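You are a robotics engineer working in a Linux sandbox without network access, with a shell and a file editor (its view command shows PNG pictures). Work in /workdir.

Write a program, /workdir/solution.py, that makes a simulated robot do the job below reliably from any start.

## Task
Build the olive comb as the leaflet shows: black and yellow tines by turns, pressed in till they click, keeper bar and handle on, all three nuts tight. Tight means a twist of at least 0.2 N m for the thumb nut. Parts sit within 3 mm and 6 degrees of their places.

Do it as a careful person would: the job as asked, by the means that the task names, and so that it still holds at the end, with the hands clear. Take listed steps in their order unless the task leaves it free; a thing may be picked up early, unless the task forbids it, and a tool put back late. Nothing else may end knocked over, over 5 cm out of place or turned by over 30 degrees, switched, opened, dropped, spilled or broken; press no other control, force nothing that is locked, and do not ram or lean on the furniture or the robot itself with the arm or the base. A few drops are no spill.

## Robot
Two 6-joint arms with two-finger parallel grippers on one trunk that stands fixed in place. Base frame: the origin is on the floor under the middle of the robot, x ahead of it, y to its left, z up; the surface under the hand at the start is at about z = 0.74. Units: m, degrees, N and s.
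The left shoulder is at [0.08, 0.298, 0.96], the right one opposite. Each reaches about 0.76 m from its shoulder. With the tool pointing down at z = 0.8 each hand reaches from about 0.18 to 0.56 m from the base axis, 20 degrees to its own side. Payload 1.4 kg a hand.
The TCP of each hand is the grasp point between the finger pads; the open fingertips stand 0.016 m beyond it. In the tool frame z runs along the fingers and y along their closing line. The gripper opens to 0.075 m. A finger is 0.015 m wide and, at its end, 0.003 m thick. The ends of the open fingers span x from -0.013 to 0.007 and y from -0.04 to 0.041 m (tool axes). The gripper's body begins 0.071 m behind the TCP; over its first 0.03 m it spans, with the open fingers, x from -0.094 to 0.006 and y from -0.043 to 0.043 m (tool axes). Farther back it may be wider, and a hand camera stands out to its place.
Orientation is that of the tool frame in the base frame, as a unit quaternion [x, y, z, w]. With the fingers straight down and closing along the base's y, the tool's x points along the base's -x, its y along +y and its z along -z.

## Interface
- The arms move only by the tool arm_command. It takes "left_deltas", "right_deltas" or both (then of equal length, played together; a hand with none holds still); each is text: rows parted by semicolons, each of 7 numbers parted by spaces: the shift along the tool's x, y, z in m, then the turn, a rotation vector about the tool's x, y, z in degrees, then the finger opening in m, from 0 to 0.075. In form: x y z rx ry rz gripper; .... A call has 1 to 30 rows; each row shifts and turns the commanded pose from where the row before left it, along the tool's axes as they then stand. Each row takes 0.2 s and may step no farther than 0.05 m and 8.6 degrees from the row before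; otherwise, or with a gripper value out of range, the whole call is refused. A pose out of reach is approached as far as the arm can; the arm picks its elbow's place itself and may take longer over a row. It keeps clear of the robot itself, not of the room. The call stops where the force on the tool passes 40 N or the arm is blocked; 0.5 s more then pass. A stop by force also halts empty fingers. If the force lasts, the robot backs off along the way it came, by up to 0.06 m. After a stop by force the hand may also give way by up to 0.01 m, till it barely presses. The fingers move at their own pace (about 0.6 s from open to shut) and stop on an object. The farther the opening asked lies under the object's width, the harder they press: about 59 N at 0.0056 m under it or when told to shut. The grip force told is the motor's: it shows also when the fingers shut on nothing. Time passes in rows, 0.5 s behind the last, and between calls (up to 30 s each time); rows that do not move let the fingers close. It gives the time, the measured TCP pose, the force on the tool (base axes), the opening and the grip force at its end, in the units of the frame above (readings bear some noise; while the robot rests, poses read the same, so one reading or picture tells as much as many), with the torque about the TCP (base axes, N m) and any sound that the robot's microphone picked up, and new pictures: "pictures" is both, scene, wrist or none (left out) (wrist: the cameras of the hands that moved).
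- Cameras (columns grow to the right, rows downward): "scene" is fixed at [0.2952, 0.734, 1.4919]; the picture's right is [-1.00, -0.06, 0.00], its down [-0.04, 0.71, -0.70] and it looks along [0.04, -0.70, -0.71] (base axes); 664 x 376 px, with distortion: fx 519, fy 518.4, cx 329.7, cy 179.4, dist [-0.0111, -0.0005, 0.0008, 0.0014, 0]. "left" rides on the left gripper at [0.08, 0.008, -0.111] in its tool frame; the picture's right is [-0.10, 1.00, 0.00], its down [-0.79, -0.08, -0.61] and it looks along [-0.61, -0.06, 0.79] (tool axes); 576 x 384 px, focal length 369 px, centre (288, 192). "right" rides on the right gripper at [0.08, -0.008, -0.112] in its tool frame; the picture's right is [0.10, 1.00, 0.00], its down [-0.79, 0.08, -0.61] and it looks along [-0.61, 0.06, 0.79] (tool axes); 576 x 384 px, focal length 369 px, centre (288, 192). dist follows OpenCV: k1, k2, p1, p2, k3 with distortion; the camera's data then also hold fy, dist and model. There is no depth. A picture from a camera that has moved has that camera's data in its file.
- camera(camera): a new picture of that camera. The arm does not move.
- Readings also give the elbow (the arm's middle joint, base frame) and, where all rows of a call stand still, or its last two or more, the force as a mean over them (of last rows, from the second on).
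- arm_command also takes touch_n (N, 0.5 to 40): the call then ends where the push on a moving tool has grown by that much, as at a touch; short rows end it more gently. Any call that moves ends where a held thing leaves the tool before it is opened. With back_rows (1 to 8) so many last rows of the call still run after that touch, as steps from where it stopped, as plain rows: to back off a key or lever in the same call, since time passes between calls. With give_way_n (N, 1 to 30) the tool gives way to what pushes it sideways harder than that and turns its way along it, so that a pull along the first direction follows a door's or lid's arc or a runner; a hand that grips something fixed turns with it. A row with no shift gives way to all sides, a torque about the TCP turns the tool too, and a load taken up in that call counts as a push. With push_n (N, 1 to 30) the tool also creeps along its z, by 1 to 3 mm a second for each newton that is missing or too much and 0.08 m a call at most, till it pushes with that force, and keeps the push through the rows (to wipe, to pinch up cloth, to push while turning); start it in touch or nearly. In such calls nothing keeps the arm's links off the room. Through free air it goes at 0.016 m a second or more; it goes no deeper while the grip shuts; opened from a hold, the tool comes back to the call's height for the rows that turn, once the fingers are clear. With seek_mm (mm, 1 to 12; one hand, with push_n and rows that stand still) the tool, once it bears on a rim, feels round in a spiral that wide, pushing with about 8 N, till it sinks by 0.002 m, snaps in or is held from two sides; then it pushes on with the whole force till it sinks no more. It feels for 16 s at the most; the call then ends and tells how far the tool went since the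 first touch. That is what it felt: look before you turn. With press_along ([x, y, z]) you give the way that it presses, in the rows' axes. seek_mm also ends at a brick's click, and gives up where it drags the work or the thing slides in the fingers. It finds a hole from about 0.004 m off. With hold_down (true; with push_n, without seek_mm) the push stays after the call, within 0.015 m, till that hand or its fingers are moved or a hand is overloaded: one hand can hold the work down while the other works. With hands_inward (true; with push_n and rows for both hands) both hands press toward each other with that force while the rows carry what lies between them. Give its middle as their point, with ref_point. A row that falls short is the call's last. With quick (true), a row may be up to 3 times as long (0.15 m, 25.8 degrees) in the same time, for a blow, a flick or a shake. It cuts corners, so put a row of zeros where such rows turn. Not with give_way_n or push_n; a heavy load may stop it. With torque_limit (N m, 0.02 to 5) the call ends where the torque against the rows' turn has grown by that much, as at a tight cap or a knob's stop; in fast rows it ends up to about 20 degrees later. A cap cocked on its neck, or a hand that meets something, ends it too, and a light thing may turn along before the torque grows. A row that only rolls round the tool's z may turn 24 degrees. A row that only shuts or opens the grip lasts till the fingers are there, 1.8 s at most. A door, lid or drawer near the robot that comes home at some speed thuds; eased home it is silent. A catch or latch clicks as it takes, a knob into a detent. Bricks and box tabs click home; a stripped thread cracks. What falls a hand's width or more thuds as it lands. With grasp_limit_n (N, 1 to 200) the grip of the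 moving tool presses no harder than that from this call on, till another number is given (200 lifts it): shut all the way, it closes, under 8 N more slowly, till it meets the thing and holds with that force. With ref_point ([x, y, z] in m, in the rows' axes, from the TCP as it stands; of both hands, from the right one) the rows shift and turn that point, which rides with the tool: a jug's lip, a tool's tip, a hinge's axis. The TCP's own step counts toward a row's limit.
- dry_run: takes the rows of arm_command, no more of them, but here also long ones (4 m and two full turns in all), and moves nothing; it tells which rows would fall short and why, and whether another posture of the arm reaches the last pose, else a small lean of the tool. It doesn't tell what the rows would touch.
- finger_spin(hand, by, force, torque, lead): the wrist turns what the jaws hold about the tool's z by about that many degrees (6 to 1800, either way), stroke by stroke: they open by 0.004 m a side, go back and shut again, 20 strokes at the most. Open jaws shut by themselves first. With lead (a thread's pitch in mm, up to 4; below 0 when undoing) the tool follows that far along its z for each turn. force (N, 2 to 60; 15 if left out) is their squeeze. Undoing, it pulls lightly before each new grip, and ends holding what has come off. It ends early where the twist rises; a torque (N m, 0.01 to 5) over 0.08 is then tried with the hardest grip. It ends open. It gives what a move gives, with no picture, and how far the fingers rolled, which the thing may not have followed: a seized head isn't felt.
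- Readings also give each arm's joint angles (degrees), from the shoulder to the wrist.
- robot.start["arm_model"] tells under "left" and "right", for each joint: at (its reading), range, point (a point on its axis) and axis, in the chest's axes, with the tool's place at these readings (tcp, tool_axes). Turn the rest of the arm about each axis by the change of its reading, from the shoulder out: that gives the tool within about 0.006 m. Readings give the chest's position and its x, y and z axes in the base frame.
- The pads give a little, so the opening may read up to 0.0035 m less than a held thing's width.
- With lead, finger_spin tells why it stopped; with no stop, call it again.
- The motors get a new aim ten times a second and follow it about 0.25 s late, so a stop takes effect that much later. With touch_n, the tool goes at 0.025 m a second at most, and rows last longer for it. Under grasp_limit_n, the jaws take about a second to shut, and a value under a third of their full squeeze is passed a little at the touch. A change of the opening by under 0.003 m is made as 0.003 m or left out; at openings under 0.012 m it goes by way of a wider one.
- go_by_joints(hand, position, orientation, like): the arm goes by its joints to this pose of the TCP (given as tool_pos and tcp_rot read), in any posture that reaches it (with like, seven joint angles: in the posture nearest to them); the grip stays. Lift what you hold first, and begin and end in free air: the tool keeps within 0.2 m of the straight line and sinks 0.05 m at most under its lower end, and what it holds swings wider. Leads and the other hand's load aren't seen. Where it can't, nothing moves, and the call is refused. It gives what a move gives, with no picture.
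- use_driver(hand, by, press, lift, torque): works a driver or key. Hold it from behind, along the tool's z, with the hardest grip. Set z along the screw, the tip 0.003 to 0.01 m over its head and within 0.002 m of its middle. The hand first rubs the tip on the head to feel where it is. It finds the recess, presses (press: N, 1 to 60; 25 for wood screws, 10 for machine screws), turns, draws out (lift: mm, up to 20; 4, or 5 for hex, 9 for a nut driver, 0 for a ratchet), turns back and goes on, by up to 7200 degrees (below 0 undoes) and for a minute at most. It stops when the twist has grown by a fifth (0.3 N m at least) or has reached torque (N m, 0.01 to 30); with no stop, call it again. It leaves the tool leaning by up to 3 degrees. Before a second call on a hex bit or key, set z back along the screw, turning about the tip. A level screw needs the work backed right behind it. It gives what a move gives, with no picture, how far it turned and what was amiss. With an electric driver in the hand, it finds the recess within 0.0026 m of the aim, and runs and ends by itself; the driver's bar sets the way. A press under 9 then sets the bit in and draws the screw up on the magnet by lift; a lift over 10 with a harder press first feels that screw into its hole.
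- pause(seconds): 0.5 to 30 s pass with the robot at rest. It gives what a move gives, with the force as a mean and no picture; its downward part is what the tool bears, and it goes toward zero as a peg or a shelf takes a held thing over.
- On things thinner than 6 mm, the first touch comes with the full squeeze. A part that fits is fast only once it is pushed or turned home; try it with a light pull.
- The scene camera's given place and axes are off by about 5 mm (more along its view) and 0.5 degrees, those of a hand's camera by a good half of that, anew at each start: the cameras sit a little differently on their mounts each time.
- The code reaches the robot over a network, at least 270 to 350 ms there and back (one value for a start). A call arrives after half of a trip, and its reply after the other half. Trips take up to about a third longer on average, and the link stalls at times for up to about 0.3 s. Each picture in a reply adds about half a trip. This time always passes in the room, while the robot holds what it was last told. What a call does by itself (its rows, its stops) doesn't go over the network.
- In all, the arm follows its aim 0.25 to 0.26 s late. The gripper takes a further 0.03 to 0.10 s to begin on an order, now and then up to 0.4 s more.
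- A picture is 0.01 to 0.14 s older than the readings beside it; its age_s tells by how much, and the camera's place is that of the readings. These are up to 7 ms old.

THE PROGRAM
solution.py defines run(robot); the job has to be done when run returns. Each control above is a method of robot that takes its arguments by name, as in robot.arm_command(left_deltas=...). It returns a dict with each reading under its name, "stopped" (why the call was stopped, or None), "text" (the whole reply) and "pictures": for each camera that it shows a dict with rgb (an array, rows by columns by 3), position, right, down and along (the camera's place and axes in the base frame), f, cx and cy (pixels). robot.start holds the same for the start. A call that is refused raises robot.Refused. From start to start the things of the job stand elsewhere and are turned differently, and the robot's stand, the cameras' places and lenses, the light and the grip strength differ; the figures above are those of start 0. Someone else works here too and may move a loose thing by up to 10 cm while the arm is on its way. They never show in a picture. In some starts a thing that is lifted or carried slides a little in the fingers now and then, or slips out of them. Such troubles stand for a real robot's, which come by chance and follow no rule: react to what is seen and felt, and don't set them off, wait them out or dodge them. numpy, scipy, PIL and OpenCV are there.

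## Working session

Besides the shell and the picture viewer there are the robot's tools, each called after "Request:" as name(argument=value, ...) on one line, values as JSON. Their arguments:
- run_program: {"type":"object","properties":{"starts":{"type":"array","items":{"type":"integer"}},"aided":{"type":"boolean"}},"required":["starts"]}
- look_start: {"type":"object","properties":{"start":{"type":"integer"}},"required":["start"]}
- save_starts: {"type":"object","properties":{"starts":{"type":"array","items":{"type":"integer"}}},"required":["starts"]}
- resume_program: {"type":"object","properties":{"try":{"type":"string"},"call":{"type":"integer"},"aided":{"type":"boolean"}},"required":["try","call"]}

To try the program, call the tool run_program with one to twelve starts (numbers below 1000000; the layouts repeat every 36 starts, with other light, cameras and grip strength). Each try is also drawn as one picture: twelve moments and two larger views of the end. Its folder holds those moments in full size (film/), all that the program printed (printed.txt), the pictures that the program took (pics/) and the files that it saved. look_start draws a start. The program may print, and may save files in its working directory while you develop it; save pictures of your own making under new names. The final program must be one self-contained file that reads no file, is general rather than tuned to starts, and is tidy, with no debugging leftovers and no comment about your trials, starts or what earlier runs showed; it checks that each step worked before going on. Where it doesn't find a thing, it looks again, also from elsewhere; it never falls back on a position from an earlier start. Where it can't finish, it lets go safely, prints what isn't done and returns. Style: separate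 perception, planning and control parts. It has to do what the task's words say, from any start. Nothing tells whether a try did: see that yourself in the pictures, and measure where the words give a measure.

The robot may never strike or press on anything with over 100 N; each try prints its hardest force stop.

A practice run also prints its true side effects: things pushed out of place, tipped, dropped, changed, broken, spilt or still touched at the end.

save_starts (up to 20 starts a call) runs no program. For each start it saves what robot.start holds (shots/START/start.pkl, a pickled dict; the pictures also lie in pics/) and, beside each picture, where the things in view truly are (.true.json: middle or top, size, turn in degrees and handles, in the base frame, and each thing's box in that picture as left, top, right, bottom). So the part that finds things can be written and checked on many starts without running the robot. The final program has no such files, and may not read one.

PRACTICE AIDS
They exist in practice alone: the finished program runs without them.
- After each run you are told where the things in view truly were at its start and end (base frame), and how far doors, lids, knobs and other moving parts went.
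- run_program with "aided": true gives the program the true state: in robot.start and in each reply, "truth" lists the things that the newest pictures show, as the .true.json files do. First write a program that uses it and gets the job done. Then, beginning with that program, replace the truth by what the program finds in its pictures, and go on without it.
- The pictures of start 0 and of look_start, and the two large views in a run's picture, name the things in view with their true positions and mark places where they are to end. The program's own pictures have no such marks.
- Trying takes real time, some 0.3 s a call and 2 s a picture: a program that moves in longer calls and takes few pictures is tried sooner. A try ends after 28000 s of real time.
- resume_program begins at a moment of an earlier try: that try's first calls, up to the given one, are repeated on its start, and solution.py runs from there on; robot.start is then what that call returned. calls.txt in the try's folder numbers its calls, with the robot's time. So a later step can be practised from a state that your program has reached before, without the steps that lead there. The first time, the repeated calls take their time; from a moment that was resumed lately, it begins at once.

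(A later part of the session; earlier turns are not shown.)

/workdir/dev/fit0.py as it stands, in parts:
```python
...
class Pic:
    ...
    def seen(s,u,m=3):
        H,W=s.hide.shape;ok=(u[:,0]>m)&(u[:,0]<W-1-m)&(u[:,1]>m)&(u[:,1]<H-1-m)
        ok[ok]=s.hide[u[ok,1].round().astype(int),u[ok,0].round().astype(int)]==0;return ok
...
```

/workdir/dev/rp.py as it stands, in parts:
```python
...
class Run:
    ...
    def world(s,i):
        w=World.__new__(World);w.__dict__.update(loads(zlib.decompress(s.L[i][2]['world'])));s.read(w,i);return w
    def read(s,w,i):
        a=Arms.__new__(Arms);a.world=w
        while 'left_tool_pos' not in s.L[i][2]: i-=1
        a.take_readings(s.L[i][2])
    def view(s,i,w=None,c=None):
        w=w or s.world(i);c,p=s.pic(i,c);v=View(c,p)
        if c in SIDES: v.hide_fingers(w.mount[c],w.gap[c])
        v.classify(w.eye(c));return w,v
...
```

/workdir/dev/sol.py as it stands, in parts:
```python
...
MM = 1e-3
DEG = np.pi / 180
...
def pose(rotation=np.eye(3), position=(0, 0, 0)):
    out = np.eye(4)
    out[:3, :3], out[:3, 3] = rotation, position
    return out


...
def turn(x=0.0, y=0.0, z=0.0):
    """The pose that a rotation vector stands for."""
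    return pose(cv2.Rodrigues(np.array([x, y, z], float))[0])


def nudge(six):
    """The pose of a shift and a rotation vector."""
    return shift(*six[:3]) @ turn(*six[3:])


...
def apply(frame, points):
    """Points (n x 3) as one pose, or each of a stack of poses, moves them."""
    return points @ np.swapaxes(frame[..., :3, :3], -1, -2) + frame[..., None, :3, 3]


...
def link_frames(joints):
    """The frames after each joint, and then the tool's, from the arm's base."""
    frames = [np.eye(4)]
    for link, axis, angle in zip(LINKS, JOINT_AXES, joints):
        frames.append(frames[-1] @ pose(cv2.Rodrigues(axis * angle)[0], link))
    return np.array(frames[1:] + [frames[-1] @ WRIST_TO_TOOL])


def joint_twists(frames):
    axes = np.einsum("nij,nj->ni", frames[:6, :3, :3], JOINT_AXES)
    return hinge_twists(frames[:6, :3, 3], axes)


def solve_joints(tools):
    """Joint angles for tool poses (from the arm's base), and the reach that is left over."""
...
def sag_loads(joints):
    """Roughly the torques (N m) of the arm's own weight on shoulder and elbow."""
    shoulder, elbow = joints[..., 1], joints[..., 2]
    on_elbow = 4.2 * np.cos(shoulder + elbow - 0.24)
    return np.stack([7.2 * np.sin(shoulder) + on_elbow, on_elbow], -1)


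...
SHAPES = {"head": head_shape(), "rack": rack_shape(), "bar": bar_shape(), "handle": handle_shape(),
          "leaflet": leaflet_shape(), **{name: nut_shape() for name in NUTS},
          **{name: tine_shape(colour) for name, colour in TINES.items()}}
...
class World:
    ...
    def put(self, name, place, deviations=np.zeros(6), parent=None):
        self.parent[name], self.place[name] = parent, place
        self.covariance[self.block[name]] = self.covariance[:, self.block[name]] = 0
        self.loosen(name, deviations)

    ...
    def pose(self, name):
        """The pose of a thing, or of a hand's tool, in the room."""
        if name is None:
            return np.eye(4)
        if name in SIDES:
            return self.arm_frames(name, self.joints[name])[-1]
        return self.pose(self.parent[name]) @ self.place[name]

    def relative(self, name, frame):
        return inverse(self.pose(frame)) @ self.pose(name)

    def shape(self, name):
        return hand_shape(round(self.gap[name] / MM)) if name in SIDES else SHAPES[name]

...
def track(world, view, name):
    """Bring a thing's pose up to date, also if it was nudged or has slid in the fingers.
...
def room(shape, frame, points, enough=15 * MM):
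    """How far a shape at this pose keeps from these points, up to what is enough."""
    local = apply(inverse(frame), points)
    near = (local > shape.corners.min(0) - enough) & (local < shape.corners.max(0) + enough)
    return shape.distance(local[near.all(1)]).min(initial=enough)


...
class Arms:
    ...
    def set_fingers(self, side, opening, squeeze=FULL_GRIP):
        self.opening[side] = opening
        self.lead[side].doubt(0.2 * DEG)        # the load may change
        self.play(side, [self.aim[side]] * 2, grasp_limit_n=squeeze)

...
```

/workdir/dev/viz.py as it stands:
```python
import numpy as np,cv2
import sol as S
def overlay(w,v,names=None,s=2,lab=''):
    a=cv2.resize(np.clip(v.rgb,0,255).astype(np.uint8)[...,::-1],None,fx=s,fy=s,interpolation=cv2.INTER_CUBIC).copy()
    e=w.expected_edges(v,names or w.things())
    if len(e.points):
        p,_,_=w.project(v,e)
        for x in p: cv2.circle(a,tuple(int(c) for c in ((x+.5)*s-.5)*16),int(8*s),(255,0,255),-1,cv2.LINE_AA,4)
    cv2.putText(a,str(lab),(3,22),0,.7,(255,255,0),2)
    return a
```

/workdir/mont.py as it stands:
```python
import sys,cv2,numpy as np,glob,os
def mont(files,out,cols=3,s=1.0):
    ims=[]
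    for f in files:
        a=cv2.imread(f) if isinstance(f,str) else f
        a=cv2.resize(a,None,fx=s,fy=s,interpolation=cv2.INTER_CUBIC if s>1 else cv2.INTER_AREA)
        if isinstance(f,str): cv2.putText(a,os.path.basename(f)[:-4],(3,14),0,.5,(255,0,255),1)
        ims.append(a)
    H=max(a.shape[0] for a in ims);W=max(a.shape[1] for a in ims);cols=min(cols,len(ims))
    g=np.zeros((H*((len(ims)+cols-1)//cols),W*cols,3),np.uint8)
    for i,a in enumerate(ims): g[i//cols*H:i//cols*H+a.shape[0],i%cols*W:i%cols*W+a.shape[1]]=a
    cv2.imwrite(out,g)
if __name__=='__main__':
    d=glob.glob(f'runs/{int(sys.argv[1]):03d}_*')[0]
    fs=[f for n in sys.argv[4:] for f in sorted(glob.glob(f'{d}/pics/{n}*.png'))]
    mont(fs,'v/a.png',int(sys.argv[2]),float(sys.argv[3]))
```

```bash
cd /workdir; cut -c1-170 runs/014_start13/out.txt | sed 's/relaxed.*yaw/   relaxed yaw/; /relaxed/s/\[[^]]*\] \[[^]]*\] lag.*//'
```

```text
[1 950]   track right head True 263/317 254/317 [-2. 22. -0.] [  0.   -0.  -11.3] arm [-1.2 -2.5 -0.1]
[1 950] [([0.426, -0.15, 0.789], -8.0, 0)] [([0.364, -0.021, 0.774], 116.0, 0)]
[2 952] grip [ 429.9 -153.7  801.4] yaw 69.5 [-0.4, -0.4, -0.1] [0.1, 0.02, -0.03] lag [ 0.02 -0.03  0.07  0.01  0.05  0.08] 0.03
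[3 955] tq 0.0 [ 429.6 -154.4  798.9] yaw 69.6 [1.0, -0.7, 13.3] [0.21, -0.16, -0.03] lag [-0.    3.64  2.02 -0.71 -2.25 -0.12] 0.03
[4 956]         relaxed yaw 69.6 
[5 959] tq 0.3 [ 429.9 -154.7  799. ] yaw 69.3 [-1.1, -1.4, 12.1] [0.33, -0.18, 0.15] lag [-0.05  3.73  2.02 -0.78 -2.32 -1.58] 0.03
[6 960]         relaxed yaw 69.5 
[7 962] tq 0.5 [ 430.2 -154.9  799. ] yaw 68.6 [1.5, 0.6, 13.2] [0.29, -0.2, 0.22] lag [ 0.02  3.58  2.1  -0.75 -2.34 -2.24] 0.03
[8 964]         relaxed yaw 68.7 
[9 966] tq 0.5 [ 430.4 -155.1  799.2] yaw 67.9 [-0.9, 0.0, 11.0] [0.29, -0.19, 0.22] lag [-0.26  3.54  2.17 -1.02 -2.36 -2.22] 0.03
[10 968]         relaxed yaw 68.1 
[11 970] tq 0.5 [ 430.4 -155.   799.2] yaw 67.4 [-0.6, -0.6, 12.0] [0.23, -0.2, 0.19] lag [-0.22  3.67  2.04 -0.81 -2.4  -2.27] 0.03
[12 972]         relaxed yaw 67.5 
[13 974] tq 0.5 [ 430.7 -155.   799.2] yaw 67.0 [1.5, 0.8, 13.2] [0.29, -0.24, 0.26] lag [-0.26  3.51  2.32 -0.91 -2.51 -2.44] 0.03
[14 975]         relaxed yaw 67.1 
[15 978] tq 0.5 [ 431.1 -155.   799.5] yaw 66.3 [4.4, 2.0, 11.2] [0.11, -0.23, 0.41] lag [-0.21  3.66  2.03 -0.91 -2.56 -2.23] 0.03
[16 979]         relaxed yaw 66.5 
[17 982] tq 0.5 [ 431.3 -154.9  799.1] yaw 65.9 [-4.6, -0.2, 12.6] [0.12, -0.26, 0.22] lag [-0.3   3.46  2.23 -1.08 -2.46 -2.35] 0.03
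[18 983]         relaxed yaw 66.2 
[19 983]   track right head True 210/298 216/298 [ 0.4  2.2 -0. ] [-0.  0.  0.] arm [-0.2  0.1 -0.2]
[19 983] [([0.427, -0.149, 0.789], -11.0, 1)] [([0.365, -0.021, 0.775], 116.0, 1)]
[20 987] tq 0.7 [ 431.8 -154.7  799.1] yaw 64.4 [1.8, 0.3, 12.7] [0.24, -0.28, 0.31] lag [-0.21  3.67  1.99 -1.03 -2.44 -2.5 ] 0.03
[21 988]         relaxed yaw 64.6 
[22 991] tq 0.7 [ 432.  -154.9  799.1] yaw 62.9 [1.3, 0.5, 12.5] [0.26, -0.24, 0.33] lag [-0.32  3.52  2.25 -1.03 -2.57 -2.53] 0.03
[23 992]         relaxed yaw 63.0 
[24 994] tq 0.7 [ 432.1 -155.1  799.3] yaw 61.5 [-0.8, -0.1, 11.9] [0.34, -0.19, 0.34] lag [-0.3   3.66  2.05 -0.96 -2.58 -2.72] 0.03
[25 996]         relaxed yaw 61.6 
[26 998] tq 0.7 [ 432.9 -155.1  799.3] yaw 60.5 [0.9, 2.4, 13.0] [0.12, -0.3, 0.34] lag [-0.35  3.45  2.38 -1.35 -2.69 -3.07] 0.03
[27 1000]         relaxed yaw 60.6 
[28 1000]   track right head True 173/260 175/266 [ 0.6 -0.   0. ] [ 0.  -0.  -0.1] arm [-0.   0.1 -0. ]
[28 1000] [([0.428, -0.149, 0.789], -16.0, 3)] [([0.366, -0.021, 0.775], 116.0, 3)]
[29 1004] tq 0.9 [ 432.7 -154.9  799.2] yaw 58.1 [-0.5, -0.9, 11.7] [0.21, -0.21, 0.37] lag [-0.49  3.7   1.96 -1.08 -2.44 -2.92] 0.03
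[30 1005]         relaxed yaw 58.2 
[31 1007] tq 0.9 [ 432.9 -154.8  799.5] yaw 55.8 [0.1, -0.3, 12.8] [0.26, -0.17, 0.37] lag [-0.41  3.69  1.96 -1.04 -2.64 -3.14] 0.03
[32 1009]         relaxed yaw 56.0 
[33 1011] tq 0.9 [ 433.6 -155.   799.5] yaw 54.0 [1.4, 0.5, 12.7] [0.1, -0.29, 0.46] lag [-0.46  3.62  2.   -1.25 -2.62 -3.43] 0.03
[34 1013]         relaxed yaw 54.1 
[35 1013]   track right head False 105/241 105/234 [0. 0. 0.] [-0. -0. -0.] arm [0. 0. 0.]
[35 1013] [([0.43, -0.148, 0.79], -23.0, 4)] [([0.366, -0.02, 0.775], 116.0, 4)]
[36 1016] tq -0.2 [ 433.8 -154.3  799.8] yaw 54.3 [2.2, 0.8, 12.3] [0.11, -0.13, -0.13] lag [-0.02  3.33  2.56 -1.47 -3.12  0.76] 0.03
[37 1018]         relaxed yaw 54.3 
[38 1020] tq -0.3 [ 434.  -153.5  799.9] yaw 54.6 [0.6, 0.9, 11.6] [0.05, -0.17, -0.19] lag [ 0.09  3.37  2.44 -1.53 -3.14  1.22] 0.03
[39 1022]         relaxed yaw 54.6 
[40 1024] tq -0.4 [ 434.  -153.4  799.8] yaw 55.0 [0.0, 1.2, 11.6] [0.03, -0.19, -0.27] lag [ 0.27  3.56  2.22 -1.27 -3.29  1.65] 0.03
[41 1026]         relaxed yaw 54.9 
[42 1028] tq -0.4 [ 434.5 -153.6  799.7] yaw 55.7 [-1.7, 1.4, 11.3] [-0.04, -0.25, -0.21] lag [ 0.14  3.55  2.02 -1.18 -3.18  1.3 ] 0.03
[43 1030]         relaxed yaw 55.7 
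[44 1032] tq -0.5 [ 435.  -153.3  799.8] yaw 57.0 [-0.7, 0.5, 11.0] [0.02, -0.26, -0.16] lag [ 0.26  3.34  2.49 -1.51 -3.12  1.41] 0.03
[45 1034]         relaxed yaw 56.9 
[46 1036] tq -0.5 [ 435.  -153.   799.7] yaw 57.8 [-6.0, -1.2, 12.2] [0.1, -0.31, -0.2] lag [ 0.27  3.41  2.24 -1.46 -3.14  1.75] 0.03
[47 1037]         relaxed yaw 57.7 
[48 1040] tq -0.6 [ 435.7 -153.1  799.8] yaw 59.4 [-4.3, -2.0, 11.9] [0.05, -0.27, -0.36] lag [ 0.28  3.17  2.62 -1.72 -3.08  1.49] 0.03
[49 1041]         relaxed yaw 59.4 
[50 1044] tq -0.6 [ 436.  -153.4  800. ] yaw 61.4 [-1.1, 1.1, 10.9] [0.06, -0.19, -0.24] lag [ 0.21  3.12  2.73 -1.99 -2.88  1.26] 0.03
[51 1045]         relaxed yaw 61.3 
[52 1047] tq -0.6 [ 435.8 -153.6  800.2] yaw 63.2 [-0.4, 0.4, 10.3] [0.12, -0.17, -0.25] lag [ 0.25  3.46  2.21 -1.58 -3.02  1.32] 0.03
[53 1049]         relaxed yaw 63.0 
[54 1051] tq -0.6 [ 436.3 -153.7  800. ] yaw 64.6 [-1.0, 0.8, 11.6] [0.09, -0.2, -0.24] lag [ 0.25  3.41  2.36 -1.72 -2.9   1.53] 0.03
[55 1053]         relaxed yaw 64.6 
[56 1053]   track right head False 63/244 63/245 [0. 0. 0.] [-0. -0. -0.] arm [0. 0. 0.]
[56 1053] [([0.432, -0.15, 0.791], -13.0, 8)] [([0.352, -0.032, 0.776], 123.0, 8)]
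[56 1053] real time 277.04 cpu 5.27 pictures 5
```

```bash
cd /workdir && for s in 11 20 13; do grep "< lower\|> press\|> lower" runs/012_start$s/out.txt | awk '/> lower/{printf "g%s:", $6} /< lower/{printf "%.1f ", $5*1000} /press/{printf "P%s ", $NF}'; echo; done; sed -n '/SNAP black tine 4/,/SNAP black tine 3/p' runs/012_start11/out.txt | sed 's/bias.*F/F/' | cut -c1-130 | tail -28;  sed -n '/SNAP bar/,/SNAP nut/p' runs/012_start13/out.txt | sed 's/bias.*F/F/' | cut -c1-130
```

```text
g2:0.3 P21 g2:1.2 P21 g2:0.3 P21 g3:1.3 P21 g3:1.4 P21 g2:0.6 P21 g2:0.6 P21 g2:10.4 g2:0.7 P21 g3:0.9 P21 g3:1.0 P21 g4:0.0 P21 g1:1.4 g2:9.7 g4:4.9 
g6:-0.3 g2:0.8 P21 g2:1.7 P21 g2:1.8 P21 g2:1.0 P21 g2:1.4 P21 g0:1.1 P21 g1:0.9 P21 g1:0.8 P21 g1:1.2 P21 g2:0.5 P21 g0:1.3 P21 g4:2.5 g3:5.7 g6:15.4 g6:15.2 g6:13.8 g6:13.5 
g1:0.2 g2:1.6 P21 g2:0.0 P21 g2:0.6 P21 g2:1.3 P21 g2:0.9 P21 g2:1.2 P21 g2:0.4 P21 g2:0.6 P21 g2:0.6 P21 g2:-0.3 P21 g3:1.1 P21 g1:2.0 g1:5.2 g1:
[159 408]     glide l [449. -38. 838.] lean 21 miss [ 1.  -1.2  6.3] F [-10.4, 6.5, -2.5] gap 8.8
[160 409]     glide l [449. -38. 838.] lean 21 miss [-0.   0.7 -1.9] F [-9.9, 7.0, -1.4] gap 8.8
[161 409]   track left black tine 4 True 27/33 28/33 [ 0.1 -0.  -0.1] [-0.  -0.1 -0. ] arm [0. 0. 0.]
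[161 409]   track left head True 269/328 272/334 [-0.8  0.3  0. ] [-0.  0. -0.] arm [-0.4 -0.7  0.3]
[162 412]     glide l [449. -37. 838.] lean 21 miss [ 0.2 -2.5  1.2] F [9.7, -7.2, 1.0] gap 8.8
[163 414]     glide l [449. -37. 838.] lean 21 miss [ 0.3 -1.7  2. ] F [6.7, -5.4, 1.7] gap 8.8
[164 415]     glide l [449. -37. 838.] lean 21 miss [-1.2  0.6 -3.2] F [-10.9, 8.7, -1.3] gap 8.8
[165 417]     glide l [449. -37. 838.] lean 21 miss [ 2.3 -0.9  5.8] F [3.4, -3.3, 0.1] gap 8.8
[166 418]     glide l [449. -37. 838.] lean 21 miss [ 1.3 -0.5  1.4] F [-1.4, 1.5, -0.9] gap 8.8
[167 420]     glide l [449. -37. 821.] lean 21 miss [ 1.9  0.1 11.4] F [7.2, -5.0, 6.9] gap 8.8
[167 420] < lower 0.0104
[168 422]     glide l [451. -37. 838.] lean 22 miss [ 0.5 -0.4  0.8] F [3.6, -1.8, -0.9] gap 8.8
[168 422] > lower left 2 head (-0.020 0.000 0) 0.0110
[169 426]     travel l [456.   4. 945.] lean 21 miss [-1.   0.3  0.1] F [4.5, -3.2, 1.3] gap 8.8
[170 426]   track left black tine 4 True 54/61 [ 0.1 -0.  -0. ] [-0.  -0.1 -0. ] arm [0. 0. 0.]
[170 426]   track left head True 199/245 197/243 [0.1 0.6 0. ] [-0.   0.   0.1] arm [-0.2 -0.1 -0.2]
[171 432]     travel l [450. -37. 838.] lean 21 miss [-0.3  3.1 -5.9] F [-9.9, 7.4, -0.1] gap 8.8
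[172 433]     glide l [450. -37. 838.] lean 21 miss [ 0.5  1.7 -1.6] F [-3.6, 2.5, -1.4] gap 8.8
[173 434]     glide l [450. -37. 838.] lean 21 miss [-0.7 -1.1  0.5] F [-1.0, 2.0, 0.0] gap 8.8
[174 434]   track left black tine 4 True 31/32 [ 0.  0. -0.] [-0. -0.  0.] arm [0. 0. 0.]
[174 434]   track left head True 271/327 274/329 [ 0.4 -0.4  0. ] [-0.  0.  0.] arm [ 0.6  0.5 -0.1]
[175 438]     glide l [449. -37. 821.] lean 21 miss [-0.7 -0.3  1.7] F [1.0, 0.2, 3.0] gap 8.8
[175 438] < lower 0.0007
[175 438] > press left [ 0.45 -0.04  0.77] 21
[176 442]   TEXT  heard: snap
[176 442] < press True
[176 442] > let_go left 2 head (-0.020 0.000 0)
[177 443] SNAP black tine 3
[257 604] SNAP bar
[257 604] > take bar (1 1 0)
[259 612]     travel l [ 200.  500. 1000.] lean 0 miss [-2.   0.2  0.6] F [2.1, 2.9, 1.2] gap 19.0
[260 617]     travel r [ 306. -367.  828.] lean 0 miss [0.1 0.1 1. ] F [0.0, 0.3, 1.2] gap 40.8
[261 617]   track right bar True 273/273 [ 0.4 -0.8  0. ] [ 0.  0. -0.] arm [-0.8  0.3  0. ]
[262 621]     travel r [ 305. -368.  758.] lean 0 miss [-1.3  0.1 -0.5] F [-0.1, -0.7, 1.9] gap 40.8
[263 621]   track right bar True 268/269 [0.6 0.4 0. ] [0.  0.  0.1] arm [-0.8 -1.4  0.3]
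[264 623]     glide r [ 306. -369.  758.] lean 0 miss [-1.6  1.2 -0.7] F [-2.3, -0.5, -0.1] gap 40.8
[265 624]     glide r [ 306. -369.  758.] lean 0 miss [ 1.5 -0.1  0.5] F [3.4, -2.3, -4.8] gap 40.8
[266 626]     glide r [ 306. -369.  758.] lean 0 miss [ 1.5 -0.8  0.5] F [5.2, -4.0, -3.0] gap 40.8
[267 627]     glide r [ 306. -369.  758.] lean 0 miss [-0.9  0.2  0.1] F [4.6, -0.4, -2.5] gap 40.8
[268 629] < take (right 1)
[268 629] > lower right 1 head (0.000 0.000 0) 0.0840
[270 640]     travel r [312. -76. 900.] lean 0 miss [-1.3 -0.4 -5.4] F [3.6, 2.7, -1.0] gap 23.7
[271 640]   track right bar True 166/222 159/221 [ 0.8 -0.2 -0. ] [-0.  0.  0.] arm [0. 0. 0.]
[271 640]   track right head True 222/300 214/293 [-0.2  1.9  0. ] [-0.   0.   0.4] arm [-1.4 -1.9  0.1]
[272 644]     travel r [348. -46. 875.] lean 0 miss [-0.6  1.8 -0.3] F [-0.1, -0.2, -2.4] gap 23.7
[273 646]     glide r [348. -46. 875.] lean 0 miss [ 0.3 -1.4 -1.1] F [0.5, 1.4, -2.4] gap 23.7
[274 646]   track right bar True 181/220 179/221 [ 0.1  0.  -0.1] [-0.  -0.1 -0. ] arm [0. 0. 0.]
[274 646]   track right head True 121/158 120/158 [-0. -0.  0.] [-0.  -0.  -0.2] arm [-1.4  0.5 -0.7]
[275 649]     glide r [348. -46. 875.] lean 0 miss [-0.5 -1.2 -0.4] F [-1.6, -2.5, -2.5] gap 23.7
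[276 650]     glide r [348. -46. 875.] lean 0 miss [-0.2 -0.5 -0.4] F [-0.7, -1.2, -3.1] gap 23.7
[277 653]     glide r [348. -46. 860.] lean 0 miss [1.1 0.4 1.7] F [0.7, 0.5, -0.9] gap 23.7
[278 655]     glide r [348. -46. 838.] lean 0 miss [ 0.8 -0.1  1.4] F [0.0, 0.4, -0.9] gap 23.7
[279 658]     glide r [348. -46. 816.] lean 0 miss [0.7 0.1 1.4] F [0.3, 0.2, -0.5] gap 23.7
[280 660]     glide r [348. -46. 794.] lean 0 miss [-0.2 -1.7 -0.1] F [1.7, 2.7, -4.3] gap 23.7
[281 662]     glide r [348. -46. 785.] lean 0 miss [ 0.2 -0.5  3. ] F [-1.6, -0.2, 0.1] gap 23.7
[281 662] < lower 0.0020
[281 662] > let_go right 1 head (0.000 0.000 0)
[282 664] SNAP nut 2
```

```bash
cd /workdir/dev && export OMP_NUM_THREADS=1 && cat > lagdata.py <<'E'
from rp import *
def lagdata(run):
    R=Run(run);w=R.world(R.P[1]);out=[]
    for i in range(1,len(R.L)-1):
        n,k,r=R.L[i]
        if n!='arm_command':continue
        side='left' if 'left_deltas' in k else 'right'
        R.read(w,i-1);q0=w.joints[side];R.read(w,i);q1=w.joints[side]
        out.append(dict(i=i,side=side,q0=q0/DEG,q1=q1/DEG,a0=r['aim_before'][side]/DEG,a1=R.L[i+1][2]['aim_before'][side]/DEG,rows=len(k[side+'_deltas'].split(';')),k=[x for x in k if 'deltas' not in x],t=r['time'],F=r[side+'_contact_force']))
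    return out
if __name__=='__main__':
    for d in lagdata('012_start11'):
        if 156<=d['i']<=175 or 100<=d['i']<=113: print(d['i'],d['rows'],'daim',(d['a1']-d['a0'])[:4],'dq',(d['q1']-d['q0'])[:4],'lag',(d['a1']-d['q1'])[:4],d['q1'][1:3].round())
E
python lagdata.py
```

```text
101 2 daim [0. 0. 0. 0.] dq [-0.04 -0.02  0.33 -0.53] lag [-0.05  0.16  0.01  0.25] [23. 34.]
102 30 daim [0. 0. 0. 0.] dq [-58.08  25.74 -64.96  39.37] lag [ 58.03 -25.58  64.97 -39.12] [ 49. -31.]
103 3 daim [-58.21  26.29 -63.16  36.64] dq [ 0.1   0.24  1.9  -2.42] lag [-0.28  0.47 -0.09 -0.06] [ 49. -29.]
105 9 daim [ 0.55 10.57 -8.72 -1.9 ] dq [ 0.21 10.48 -8.39 -2.18] lag [ 0.06  0.55 -0.42  0.22] [ 60. -37.]
106 2 daim [ 0.2   0.05 -0.74  0.62] dq [ 0.17  0.45 -1.04  0.71] lag [ 0.08  0.16 -0.12  0.13] [ 60. -38.]
108 2 daim [ 0.13 -1.32  0.74 -0.49] dq [ 0.15 -0.79  1.33 -0.68] lag [ 0.07 -0.38 -0.71  0.31] [ 59. -37.]
109 2 daim [-0.    1.29 -0.69  0.5 ] dq [ 0.01  0.2  -0.31  0.28] lag [ 0.06  0.71 -1.08  0.54] [ 59. -37.]
110 2 daim [-0.01  0.12 -0.23  0.05] dq [ 0.05  0.11 -0.25 -0.15] lag [-0.    0.72 -1.06  0.74] [ 60. -37.]
111 2 daim [-0.22  0.05 -0.08  0.13] dq [-0.06  0.25 -0.33  0.26] lag [-0.17  0.52 -0.8   0.6 ] [ 60. -38.]
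112 2 daim [-0.04 -1.13  0.42 -0.02] dq [-0.1  -0.25  0.21  0.1 ] lag [-0.11 -0.36 -0.59  0.49] [ 60. -37.]
113 7 daim [-0.04  2.14  1.9  -3.33] dq [ 0.12  0.83  2.04 -3.19] lag [-0.28  0.95 -0.72  0.35] [ 60. -35.]
156 22 daim [-27.7   32.75 -88.4   67.77] dq [-27.67  32.32 -87.26  67.52] lag [-0.32  0.36 -1.15  0.62] [ 57. -62.]
158 14 daim [ -4.73   1.89  20.74 -24.62] dq [ -4.85   2.09  20.19 -24.31] lag [-0.2   0.16 -0.6   0.31] [ 59. -42.]
159 2 daim [ 0.3  -1.25  0.2  -0.07] dq [ 0.23 -0.91  0.14 -0.02] lag [-0.12 -0.17 -0.54  0.26] [ 58. -42.]
160 4 daim [ 0.04  1.4   0.04 -0.03] dq [ 0.02  0.68  0.49 -0.35] lag [-0.11  0.55 -0.99  0.58] [ 59. -41.]
162 2 daim [ 0.2   0.04 -0.56  0.57] dq [ 0.    0.56 -1.72  1.06] lag [0.09 0.02 0.18 0.09] [ 59. -43.]
163 2 daim [ 0.1  -1.25  0.8  -0.62] dq [ 0.09 -0.64  1.07 -0.69] lag [ 0.1  -0.59 -0.09  0.16] [ 59. -42.]
164 2 daim [0.05 1.02 0.12 0.26] dq [0.07 0.4  0.35 0.07] lag [ 0.08  0.03 -0.32  0.35] [ 59. -42.]
165 3 daim [ 0.01 -1.1  -0.29 -0.02] dq [ 0.12 -0.13 -1.74  0.99] lag [-0.03 -0.95  1.12 -0.66] [ 59. -43.]
166 4 daim [-0.23 -0.1   0.72 -0.75] dq [-0.11 -0.21  1.38 -1.07] lag [-0.16 -0.84  0.46 -0.34] [ 59. -42.]
167 7 daim [-0.08  1.53  2.93 -3.35] dq [-0.03 -0.42  2.42 -2.45] lag [-0.2   1.11  0.98 -1.24] [ 58. -40.]
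168 4 daim [ 0.05 -2.13 -1.73  2.23] dq [ 0.   -0.58 -0.34  0.51] lag [-0.15 -0.45 -0.42  0.48] [ 58. -40.]
169 12 daim [  4.52   0.68 -26.    27.94] dq [  4.25  -1.59 -21.59  25.49] lag [ 0.11  1.82 -4.83  2.93] [ 56. -62.]
171 13 daim [ -4.41   2.34  23.07 -25.17] dq [ -4.08   4.04  18.21 -22.18] lag [-0.22  0.12  0.02 -0.06] [ 60. -43.]
172 4 daim [-0.33 -1.88  0.97 -0.95] dq [-0.18 -0.76  0.53 -0.59] lag [-0.37 -0.99  0.46 -0.43] [ 59. -43.]
173 2 daim [-0.1  -0.3   0.35 -0.34] dq [-0.33 -0.51  0.53 -0.56] lag [-0.15 -0.78  0.28 -0.21] [ 59. -42.]
175 7 daim [-0.06  1.49  2.91 -3.37] dq [-0.04  0.32  3.   -3.26] lag [-0.18  0.39  0.18 -0.33] [ 59. -39.]
```

```bash
cd /workdir/dev && export OMP_NUM_THREADS=1 && cat > t3.py <<'E'
from lagdata import *
import re
import matplotlib; matplotlib.use('Agg')
E
python t3.py 2>&1 | tail -1; cat > t3.py <<'E'
from lagdata import *
import re
D=[]
for run in ('012_start11','012_start13','012_start20'):
    for d in lagdata(run):
        d['run']=run
        fr=link_frames(d['q1']*DEG);tw=joint_twists(fr);p=fr[-1][:3,3]
        J=np.vstack([tw[:3]+np.cross(tw[3:].T,p).T,tw[3:]]);d['J']=J
        d['cmd']=(link_frames(d['a1']*DEG)[-1][:3,3]-link_frames(d['a0']*DEG)[-1][:3,3])/MM
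        d['off']=(p-link_frames(d['a1']*DEG)[-1][:3,3])/MM
        dq=d['q1']-d['q0'];lag=d['a1']-d['q1']
        f=np.array([0.1,0.05+0.035*abs(sag_loads(d['q1']*DEG)[0]),.15,.1,.12,.12]);mv=abs(dq)>0.08
        sd=np.where(mv,0.04+0.3*f,0.7*f);A=np.linalg.inv(J)[:,:3]*MM/DEG
        e=np.linalg.lstsq(A/sd[:,None],(f*np.sign(dq)*mv-lag)/sd,rcond=None)[0];d['res']=A@e-(f*np.sign(dq)*mv-lag)
        Rz=turn(z=-d['q1'][0]*DEG)[:3,:3]
        d['e']=e;d['Rz']=Rz;D.append(d)
pickle.dump(D,open('/tmp/D.pkl','wb'))
for d in D:
    if d['run']=='012_start11' and (150<=d['i']<=175 or 100<=d['i']<=113): print(d['i'],d['t'],d['rows'],'cmd',(d['Rz']@d['cmd']).round(1),'off',(d['Rz']@d['off']).round(1),'e',(d['Rz']@d['e']).round(1),'res',d['res'][1:4])
E
python t3.py
```

```text
ModuleNotFoundError: No module named 'matplotlib'
101 271.7 2 cmd [0. 0. 0.] off [1.4 0.7 1.4] e [-0.5  0.3 -1.1] res [0.26 0.06 0.04]
102 279.2 30 cmd [0. 0. 0.] off [ 355.  -325.8   86.5] e [  94.  -290.3   64.7] res [1.66 0.49 0.34]
103 280.7 3 cmd [ 355.3 -327.9   73. ] off [-0.   2.4  3.7] e [-0.5  3.4  0.5] res [-0.1  -0.03 -0.02]
105 284.8 9 cmd [ 26.9   4.5 -47.8] off [0.2 0.2 3.3] e [-0.2 -0.9 -1.3] res [0.14 0.04 0.02]
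106 286.1 2 cmd [0.8 1.5 2.8] off [0.4 0.2 1.1] e [ 0.2 -1.4 -0.8] res [-0.13 -0.03 -0.02]
108 289.2 2 cmd [1.5 1.2 9.4] off [-2.8 -0.5 -7.4] e [-1.1 -0.5 -0.8] res [-0.28 -0.08 -0.05]
109 290.5 2 cmd [-1.8  1.  -9.3] off [-1.2 -0.7  1.4] e [-1.3 -0.2 -0.3] res [-0.13 -0.04 -0.02]
110 292.0 2 cmd [ 0.6 -0.2  0.1] off [-0.3 -0.1  2. ] e [-0.9 -0.2 -3. ] res [0.16 0.04 0.03]
111 293.3 2 cmd [-0.3 -2.  -0.3] off [-0.1  1.6  1.3] e [-0.6  1.4 -1.6] res [-0.04 -0.01 -0.01]
112 294.5 2 cmd [ 0.7 -0.7  8.6] off [-1.6  1.2 -6.2] e [-0.9  1.1 -0.8] res [-0.21 -0.06 -0.04]
113 296.8 7 cmd [ -0.9  -0.4 -27.2] off [0.3 2.6 5.7] e [-1.4  2.8  0.1] res [0.07 0.02 0.01]
150 381.9 2 cmd [0. 0. 0.] off [-0.9  1.7 -0.4] e [-1.1  3.  -0.8] res [-0.04 -0.   -0.  ]
151 388.3 26 cmd [-72.9 259.3  57.8] off [ 1.7 -0.4  0.9] e [-0.6  2.  -1.5] res [0.34 0.2  0.13]
153 392.6 11 cmd [ 24.8  -4.9 -65.6] off [1.8 0.7 0.8] e [ 1.7  1.7 -1.2] res [0.12 0.06 0.04]
155 394.9 2 cmd [0. 0. 0.] off [ 1.3  0.9 -0.2] e [-0.1  1.6 -2.1] res [0.18 0.04 0.02]
156 401.1 22 cmd [ 160.2 -198.   131.6] off [-0.3  3.4 -2. ] e [ 0.2  1.7 -1.7] res [-0.3  -0.09 -0.06]
158 406.5 14 cmd [  24.6  -40.5 -104.7] off [-0.9  1.5 -1.3] e [-0.5  0.7 -1.7] res [-0.39 -0.11 -0.07]
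159 407.7 2 cmd [ 2.2  3.2 10.1] off [-1.6  0.5 -4. ] e [-0.9  1.4 -0.2] res [-0.1  -0.03 -0.02]
160 409.4 4 cmd [ -2.9   0.5 -12.6] off [-0.7  0.8  0.4] e [-1.   1.7 -2.2] res [-0.18 -0.05 -0.03]
162 412.5 2 cmd [-0.1  0.6  2.2] off [ 1.3 -0.4  1.1] e [ 0.8 -0.  -1.3] res [-0.05 -0.01 -0.01]
163 413.8 2 cmd [1.8 1.1 7.5] off [-0.9 -0.8 -5.6] e [ 0.1  0.7 -1.7] res [-0.09 -0.02 -0.02]
164 415.1 2 cmd [-3.7  1.4 -9.8] off [ 0.2 -1.4 -1.1] e [-0.   1.1 -2.2] res [-0.32 -0.09 -0.06]
165 416.6 3 cmd [ 3.4  0.1 11.2] off [ 0.4 -0.4 -3.2] e [1.3 1.3 0.9] res [0.02 0.   0.  ]
166 418.2 4 cmd [ 0.3 -2.  -2.3] off [-0.9  0.6 -5.3] e [ 0.5  1.8 -0.3] res [-0.2  -0.05 -0.04]
167 420.5 7 cmd [ -2.9  -0.7 -26.2] off [ 2.2  2.  13.9] e [-1.2  1.3  8. ] res [0.86 0.23 0.16]
168 422.2 4 cmd [ 3.3  1.3 26.1] off [-0.6  0.8 -5.7] e [ 0.1  1.4 -2.3] res [0.09 0.02 0.02]
169 426.1 12 cmd [-21.6  39.4 105.5] off [-0.2  0.  -5.5] e [-1.   0.2 -4.1] res [0.26 0.07 0.05]
171 431.5 13 cmd [  19.5  -38.3 -119. ] off [0.6 1.5 1.2] e [ 0.1  2.5 -1.2] res [-0.2  -0.05 -0.04]
172 433.2 4 cmd [ 3.4 -2.2 12.2] off [-1.3  3.1 -6.7] e [ 0.5  3.1 -0.4] res [-0.33 -0.09 -0.06]
173 434.4 2 cmd [ 0.4 -1.8  1.2] off [-1.   2.  -5.7] e [ 0.3  1.  -0.5] res [-0.22 -0.06 -0.04]
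175 438.3 7 cmd [ -2.2  -0.7 -25.7] off [0.6 1.9 4.2] e [-0.2  1.7  0.9] res [-0.11 -0.03 -0.02]
```

```bash
cd /workdir/dev && export OMP_NUM_THREADS=1 && cat > t4.py <<'E'
from rp import *
for run in ('012_start11','012_start13','012_start20','012_start16'):
    R=Run(run);seen={}
    for i in R.P:
        for t in R.L[i][2].get('truth') or []:
            if t['centre'][2]<0.757 or 'leaflet' in t['name']:
                k=(t['name'],)+tuple(np.round(np.array(t['centre'][:2])*200).astype(int)*5)
                seen.setdefault(k,[]).append(i)
    print(run)
    for k in sorted(seen): print('  ',k[0],int(k[1]),int(k[2]),seen[k][0],seen[k][-1])
E
python t4.py; sed -n '/SNAP nut 3/,/SNAP turn nut 3/p' ../runs/012_start11/out.txt | sed 's/bias.*F/F/' | cut -c1-130 | tail -14
```

```text
012_start11
   comb handle 340 -355 0 489
   keeper bar 240 -280 0 237
   olive comb leaflet 690 0 32 489
   thumb nut 515 -320 0 256
   thumb nut 525 -455 7 489
   thumb nut 535 -395 0 367
   thumb nut 580 -320 371 377
   tine board 430 285 32 489
012_start13
   comb handle 390 -340 0 404
   keeper bar 305 -370 0 263
   olive comb leaflet 760 -200 41 400
   thumb nut 445 -305 0 287
   thumb nut 450 -395 0 400
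   thumb nut 545 -490 39 404
   tine board 385 225 39 404
012_start20
   comb handle 475 -205 37 407
   comb handle 485 -205 0 30
   keeper bar 385 -300 0 226
   thumb nut 595 -265 0 245
   thumb nut 615 -325 0 357
012_start16
   comb handle 440 -290 0 61
   keeper bar 340 -185 0 61
   thumb nut 515 -430 0 61
   thumb nut 520 -310 0 61
   thumb nut 540 -540 9 38
[260 645]     travel r [ 416. -209.  872.] lean 10 miss [-1.1 -0.9 -0.7] F [0.0, 0.5, -1.4] gap 25.8
[261 645]   track right nut 3 True 43/43 [ 0.1 -0.   0. ] [-0.  0. -0.] arm [0. 0. 0.]
[261 645]   track right head True 239/301 239/308 [ 0.1 -0.9  0. ] [-0.  0.  0.] arm [ 0.2 -0.1 -0.5]
[262 650]     travel r [ 417. -200.  818.] lean 10 miss [ 0.3  0.8 -0.5] F [-1.2, -0.6, 0.9] gap 25.8
[263 650]   track right nut 3 True 43/43 [ 0.  0. -0.] [ 0.  0. -0.] arm [0. 0. 0.]
[263 650]   track right head True 180/222 180/217 [0.6 0.1 0. ] [-0.  -0.  -0.1] arm [0.  0.8 0.4]
[264 653]     glide r [ 417. -201.  818.] lean 10 miss [ 0.3 -0.9  0.6] F [3.3, 0.9, -1.0] gap 25.8
[265 654]     glide r [ 417. -201.  818.] lean 10 miss [-1.  -0.6 -1.8] F [1.0, 0.8, -0.1] gap 25.8
[266 655]     glide r [ 417. -201.  818.] lean 10 miss [-1.5 -0.5 -1.7] F [-0.7, 0.4, -0.7] gap 25.8
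[267 656]     glide r [ 417. -201.  818.] lean 10 miss [ 0.2 -0.4  0.3] F [-2.1, -0.6, 0.0] gap 25.8
[268 659]     glide r [ 417. -201.  799.] lean 10 miss [ 0.5  0.9 10.7] F [1.8, 1.0, 5.4] gap 25.8
[268 659] < lower 0.0097
[268 659] > let_go right 2 head (0.143 0.000 0)
[269 660] SNAP turn nut 3
```

```bash
cd /workdir/dev && export OMP_NUM_THREADS=1 && sed -n '/SNAP surveyed/,/SNAP yellow/p' ../runs/012_start20/out.txt | cut -c1-170 | head -20; cat > t4.py <<'E'
from rp import *
R=Run('012_start20')
w=R.world(30);v=R.view(30,w)[1];track(w,v,'head')
i=[i for i in range(30,37) if 'grasp_limit_n' in R.L[i][1]][0]
R.read(w,i);w.put('head',w.relative('head','right'),parent='right')
n,k,r=R.L[i+1];T=link_frames(r['aim_before']['right'])[-1]
pts=apply(w.pose('handle'),SHAPES['handle'].cloud)
for row in k['right_deltas'].split(';'):
    x=np.array(row.split(),float);T=T@nudge(np.r_[x[:3],x[3:6]*DEG]);w.joints['right']=solve_joints(T)[0]
    print((w.pose('head')[:3,3]/MM).round(),round(room(SHAPES['head'],w.pose('head'),pts,.05)/MM),round(room(w.shape('right'),w.pose('right'),pts,.05)/MM))
E
python t4.py
```

```text
[26 52] SNAP surveyed
[26 52] > arrange
[26 52] > shift_on_table head (0.439 0.076 -120)
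[26 52] > take head (0 6 0)
[27 70]     travel l [537. -30. 804.] lean 48 miss [-1.8 -0.6 -0.8] bias [ 0.2 -0.  -0.  -0.2  0.1 -0.1] [1.1 1.1 1.  1.1 0.7 0.9] F [7.2, -6.2, -1.0] gap 75.0
[28 70]   track left head True 333/423 336/425 [-0.4  1.3  0. ] [ 0.  -0.   0.2] arm [-3.7 -0.2 -3.8]
[29 74]     travel l [590. -27. 757.] lean 48 miss [ 0.1  0.  -0.5] bias [ 0.1 -0.3  0.5 -0.6  0.  -0.1] [1.  1.1 0.6 0.8 0.8 0.9] F [1.3, -2.7, -0.6] gap 48.0
[30 74]   track left head True 380/421 [-1.1  0.   0. ] [0.  0.  0.2] arm [-0.4 -1.  -0.1]
[31 76]     glide l [590. -26. 757.] lean 48 miss [ 0.5  0.4 -0.7] bias [ 0.1 -0.3  0.5 -0.6  0.  -0.1] [1.  1.3 0.8 0.7 0.8 0.9] F [2.0, -2.2, -1.1] gap 48.0
[32 77] < take (left 6)
[32 77] > lower left 6 None (0.439 0.076 -120) 0.0000
[33 83]     travel l [369. 116. 762.] lean 48 miss [-7.7  3.8 -3.6] bias [ 0.2 -0.2 -0.5 -0.7  0.1 -0.2] [1.  1.3 0.8 0.7 0.8 0.9] F [-1.4, 1.3, 0.9] gap 31.7
[34 84]     glide l [369. 116. 756.] lean 48 miss [ 1.  -0.5  0.7] bias [ 0.2 -0.2 -0.5 -0.7  0.1 -0.2] [1.  1.3 0.8 0.7 0.8 0.9] F [-2.3, 0.7, 1.2] gap 31.7
[34 84] < lower -0.0003
[34 84] > let_go left 6 None (0.439 0.076 -120)
[35 86] > find_again head
[36 91]     travel l [ 333.  146. 1000.] lean 12 miss [ 5.1 -1.7  0.9] bias [ 0.  -0.3 -0.2  0.2  0.1 -0.1] [1.  1.3 0.8 0.8 0.8 0.9] F [-6.1, 3.0, -2.6] gap 40.7
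[37 91]   track left head True 370/450 370/450 [0.3 0.4 0. ] [ 0.   0.  -0.2] arm [0.  0.6 1.1]
[37 91] SNAP yellow tine 5Traceback (most recent call last):
  File "/workdir/dev/t4.py", line 8, in <module>
    for row in k['right_deltas'].split(';'):
               ~^^^^^^^^^^^^^^^^
KeyError: 'right_deltas'
```

```bash
cd /workdir/dev && export OMP_NUM_THREADS=1 && sed -i 's/right/left/g' t4.py && python t4.py | tr '\n' ';'
```

```text
[673. -20. 753.] 50 50;[674. -21. 766.] 50 50;[674. -21. 776.] 50 50;[674. -21. 781.] 50 50;[674. -21. 783.] 50 50;[667. -17. 782.] 50 50;[651. -10. 782.] 50 50;[624.   2. 782.] 50 50;[593.  16. 781.] 36 50;[561.  29. 781.] 24 50;[529.  42. 780.] 22 50;[496.  55. 779.] 43 50;[469.  65. 779.] 50 50;[452.  72. 778.] 50 50;[442.  75. 778.] 50 50;[439.  77. 777.] 50 50;[437.  77. 770.] 50 50;[437.  77. 764.] 50 50;[437.  77. 755.] 50 50;[437.  77. 749.] 50 50;[437.  77. 746.] 50 50;[437.  77. 745.] 50 50;
```

```bash
cd /workdir && ls runs/012_start16/film runs/012_start20/film runs/012_start13/film; sed -n '/SNAP surveyed/,/SNAP yellow/p' runs/012_start13/out.txt | cut -c1-170 | tail -9
```

```text
runs/012_start13/film:
00_0s.png
01_29s.png
02_68s.png
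03_94s.png
04_159s.png
05_228s.png
06_322s.png
07_454s.png
08_623s.png
09_734s.png
10_862s.png
11_975s.png

runs/012_start16/film:
00_0s.png
01_14s.png
02_19s.png
03_31s.png
04_38s.png
05_52s.png
06_67s.png
07_80s.png
08_105s.png
09_117s.png
10_134s.png
11_149s.png

runs/012_start20/film:
00_0s.png
01_32s.png
02_83s.png
03_109s.png
04_159s.png
05_229s.png
06_322s.png
07_448s.png
08_626s.png
09_736s.png
10_861s.png
11_966s.png
[70 169] > lower right 1 None (0.343 -0.043 -50) 0.0000
[71 174]     travel r [287. -90. 765.] lean 0 miss [-4.1 -3.8 -2.7] bias [-0.  -0.6  0.1 -0.7 -0.2 -0. ] [0.9 1.3 0.4 1.2 0.9 0.5] F [0.1, 1.2, -1.0] gap 31.8
[72 175]     glide r [287. -90. 759.] lean 0 miss [-0.1 -0.   1.2] bias [-0.  -0.6  0.1 -0.7 -0.2 -0. ] [0.9 1.3 0.4 1.2 0.9 0.5] F [-1.6, -2.2, 1.6] gap 31.8
[72 175] < lower 0.0002
[72 175] > let_go right 1 None (0.343 -0.043 -50)
[73 178] > find_again head
[74 182]     travel r [ 295.  -95. 1020.] lean 0 miss [2.1 0.9 2.3] bias [ 0.2 -0.3  0.4 -0.3  0.   0.2] [0.9 1.3 0.4 1.2 0.9 0.5] F [-0.7, -0.3, -1.9] gap 40.8
[75 182]   track right head True 410/448 [ 0.6 -2.2  0. ] [ 0.   0.  -0.4] arm [ 1.5  3.4 -1.2]
[75 182] SNAP yellow tine 5
```

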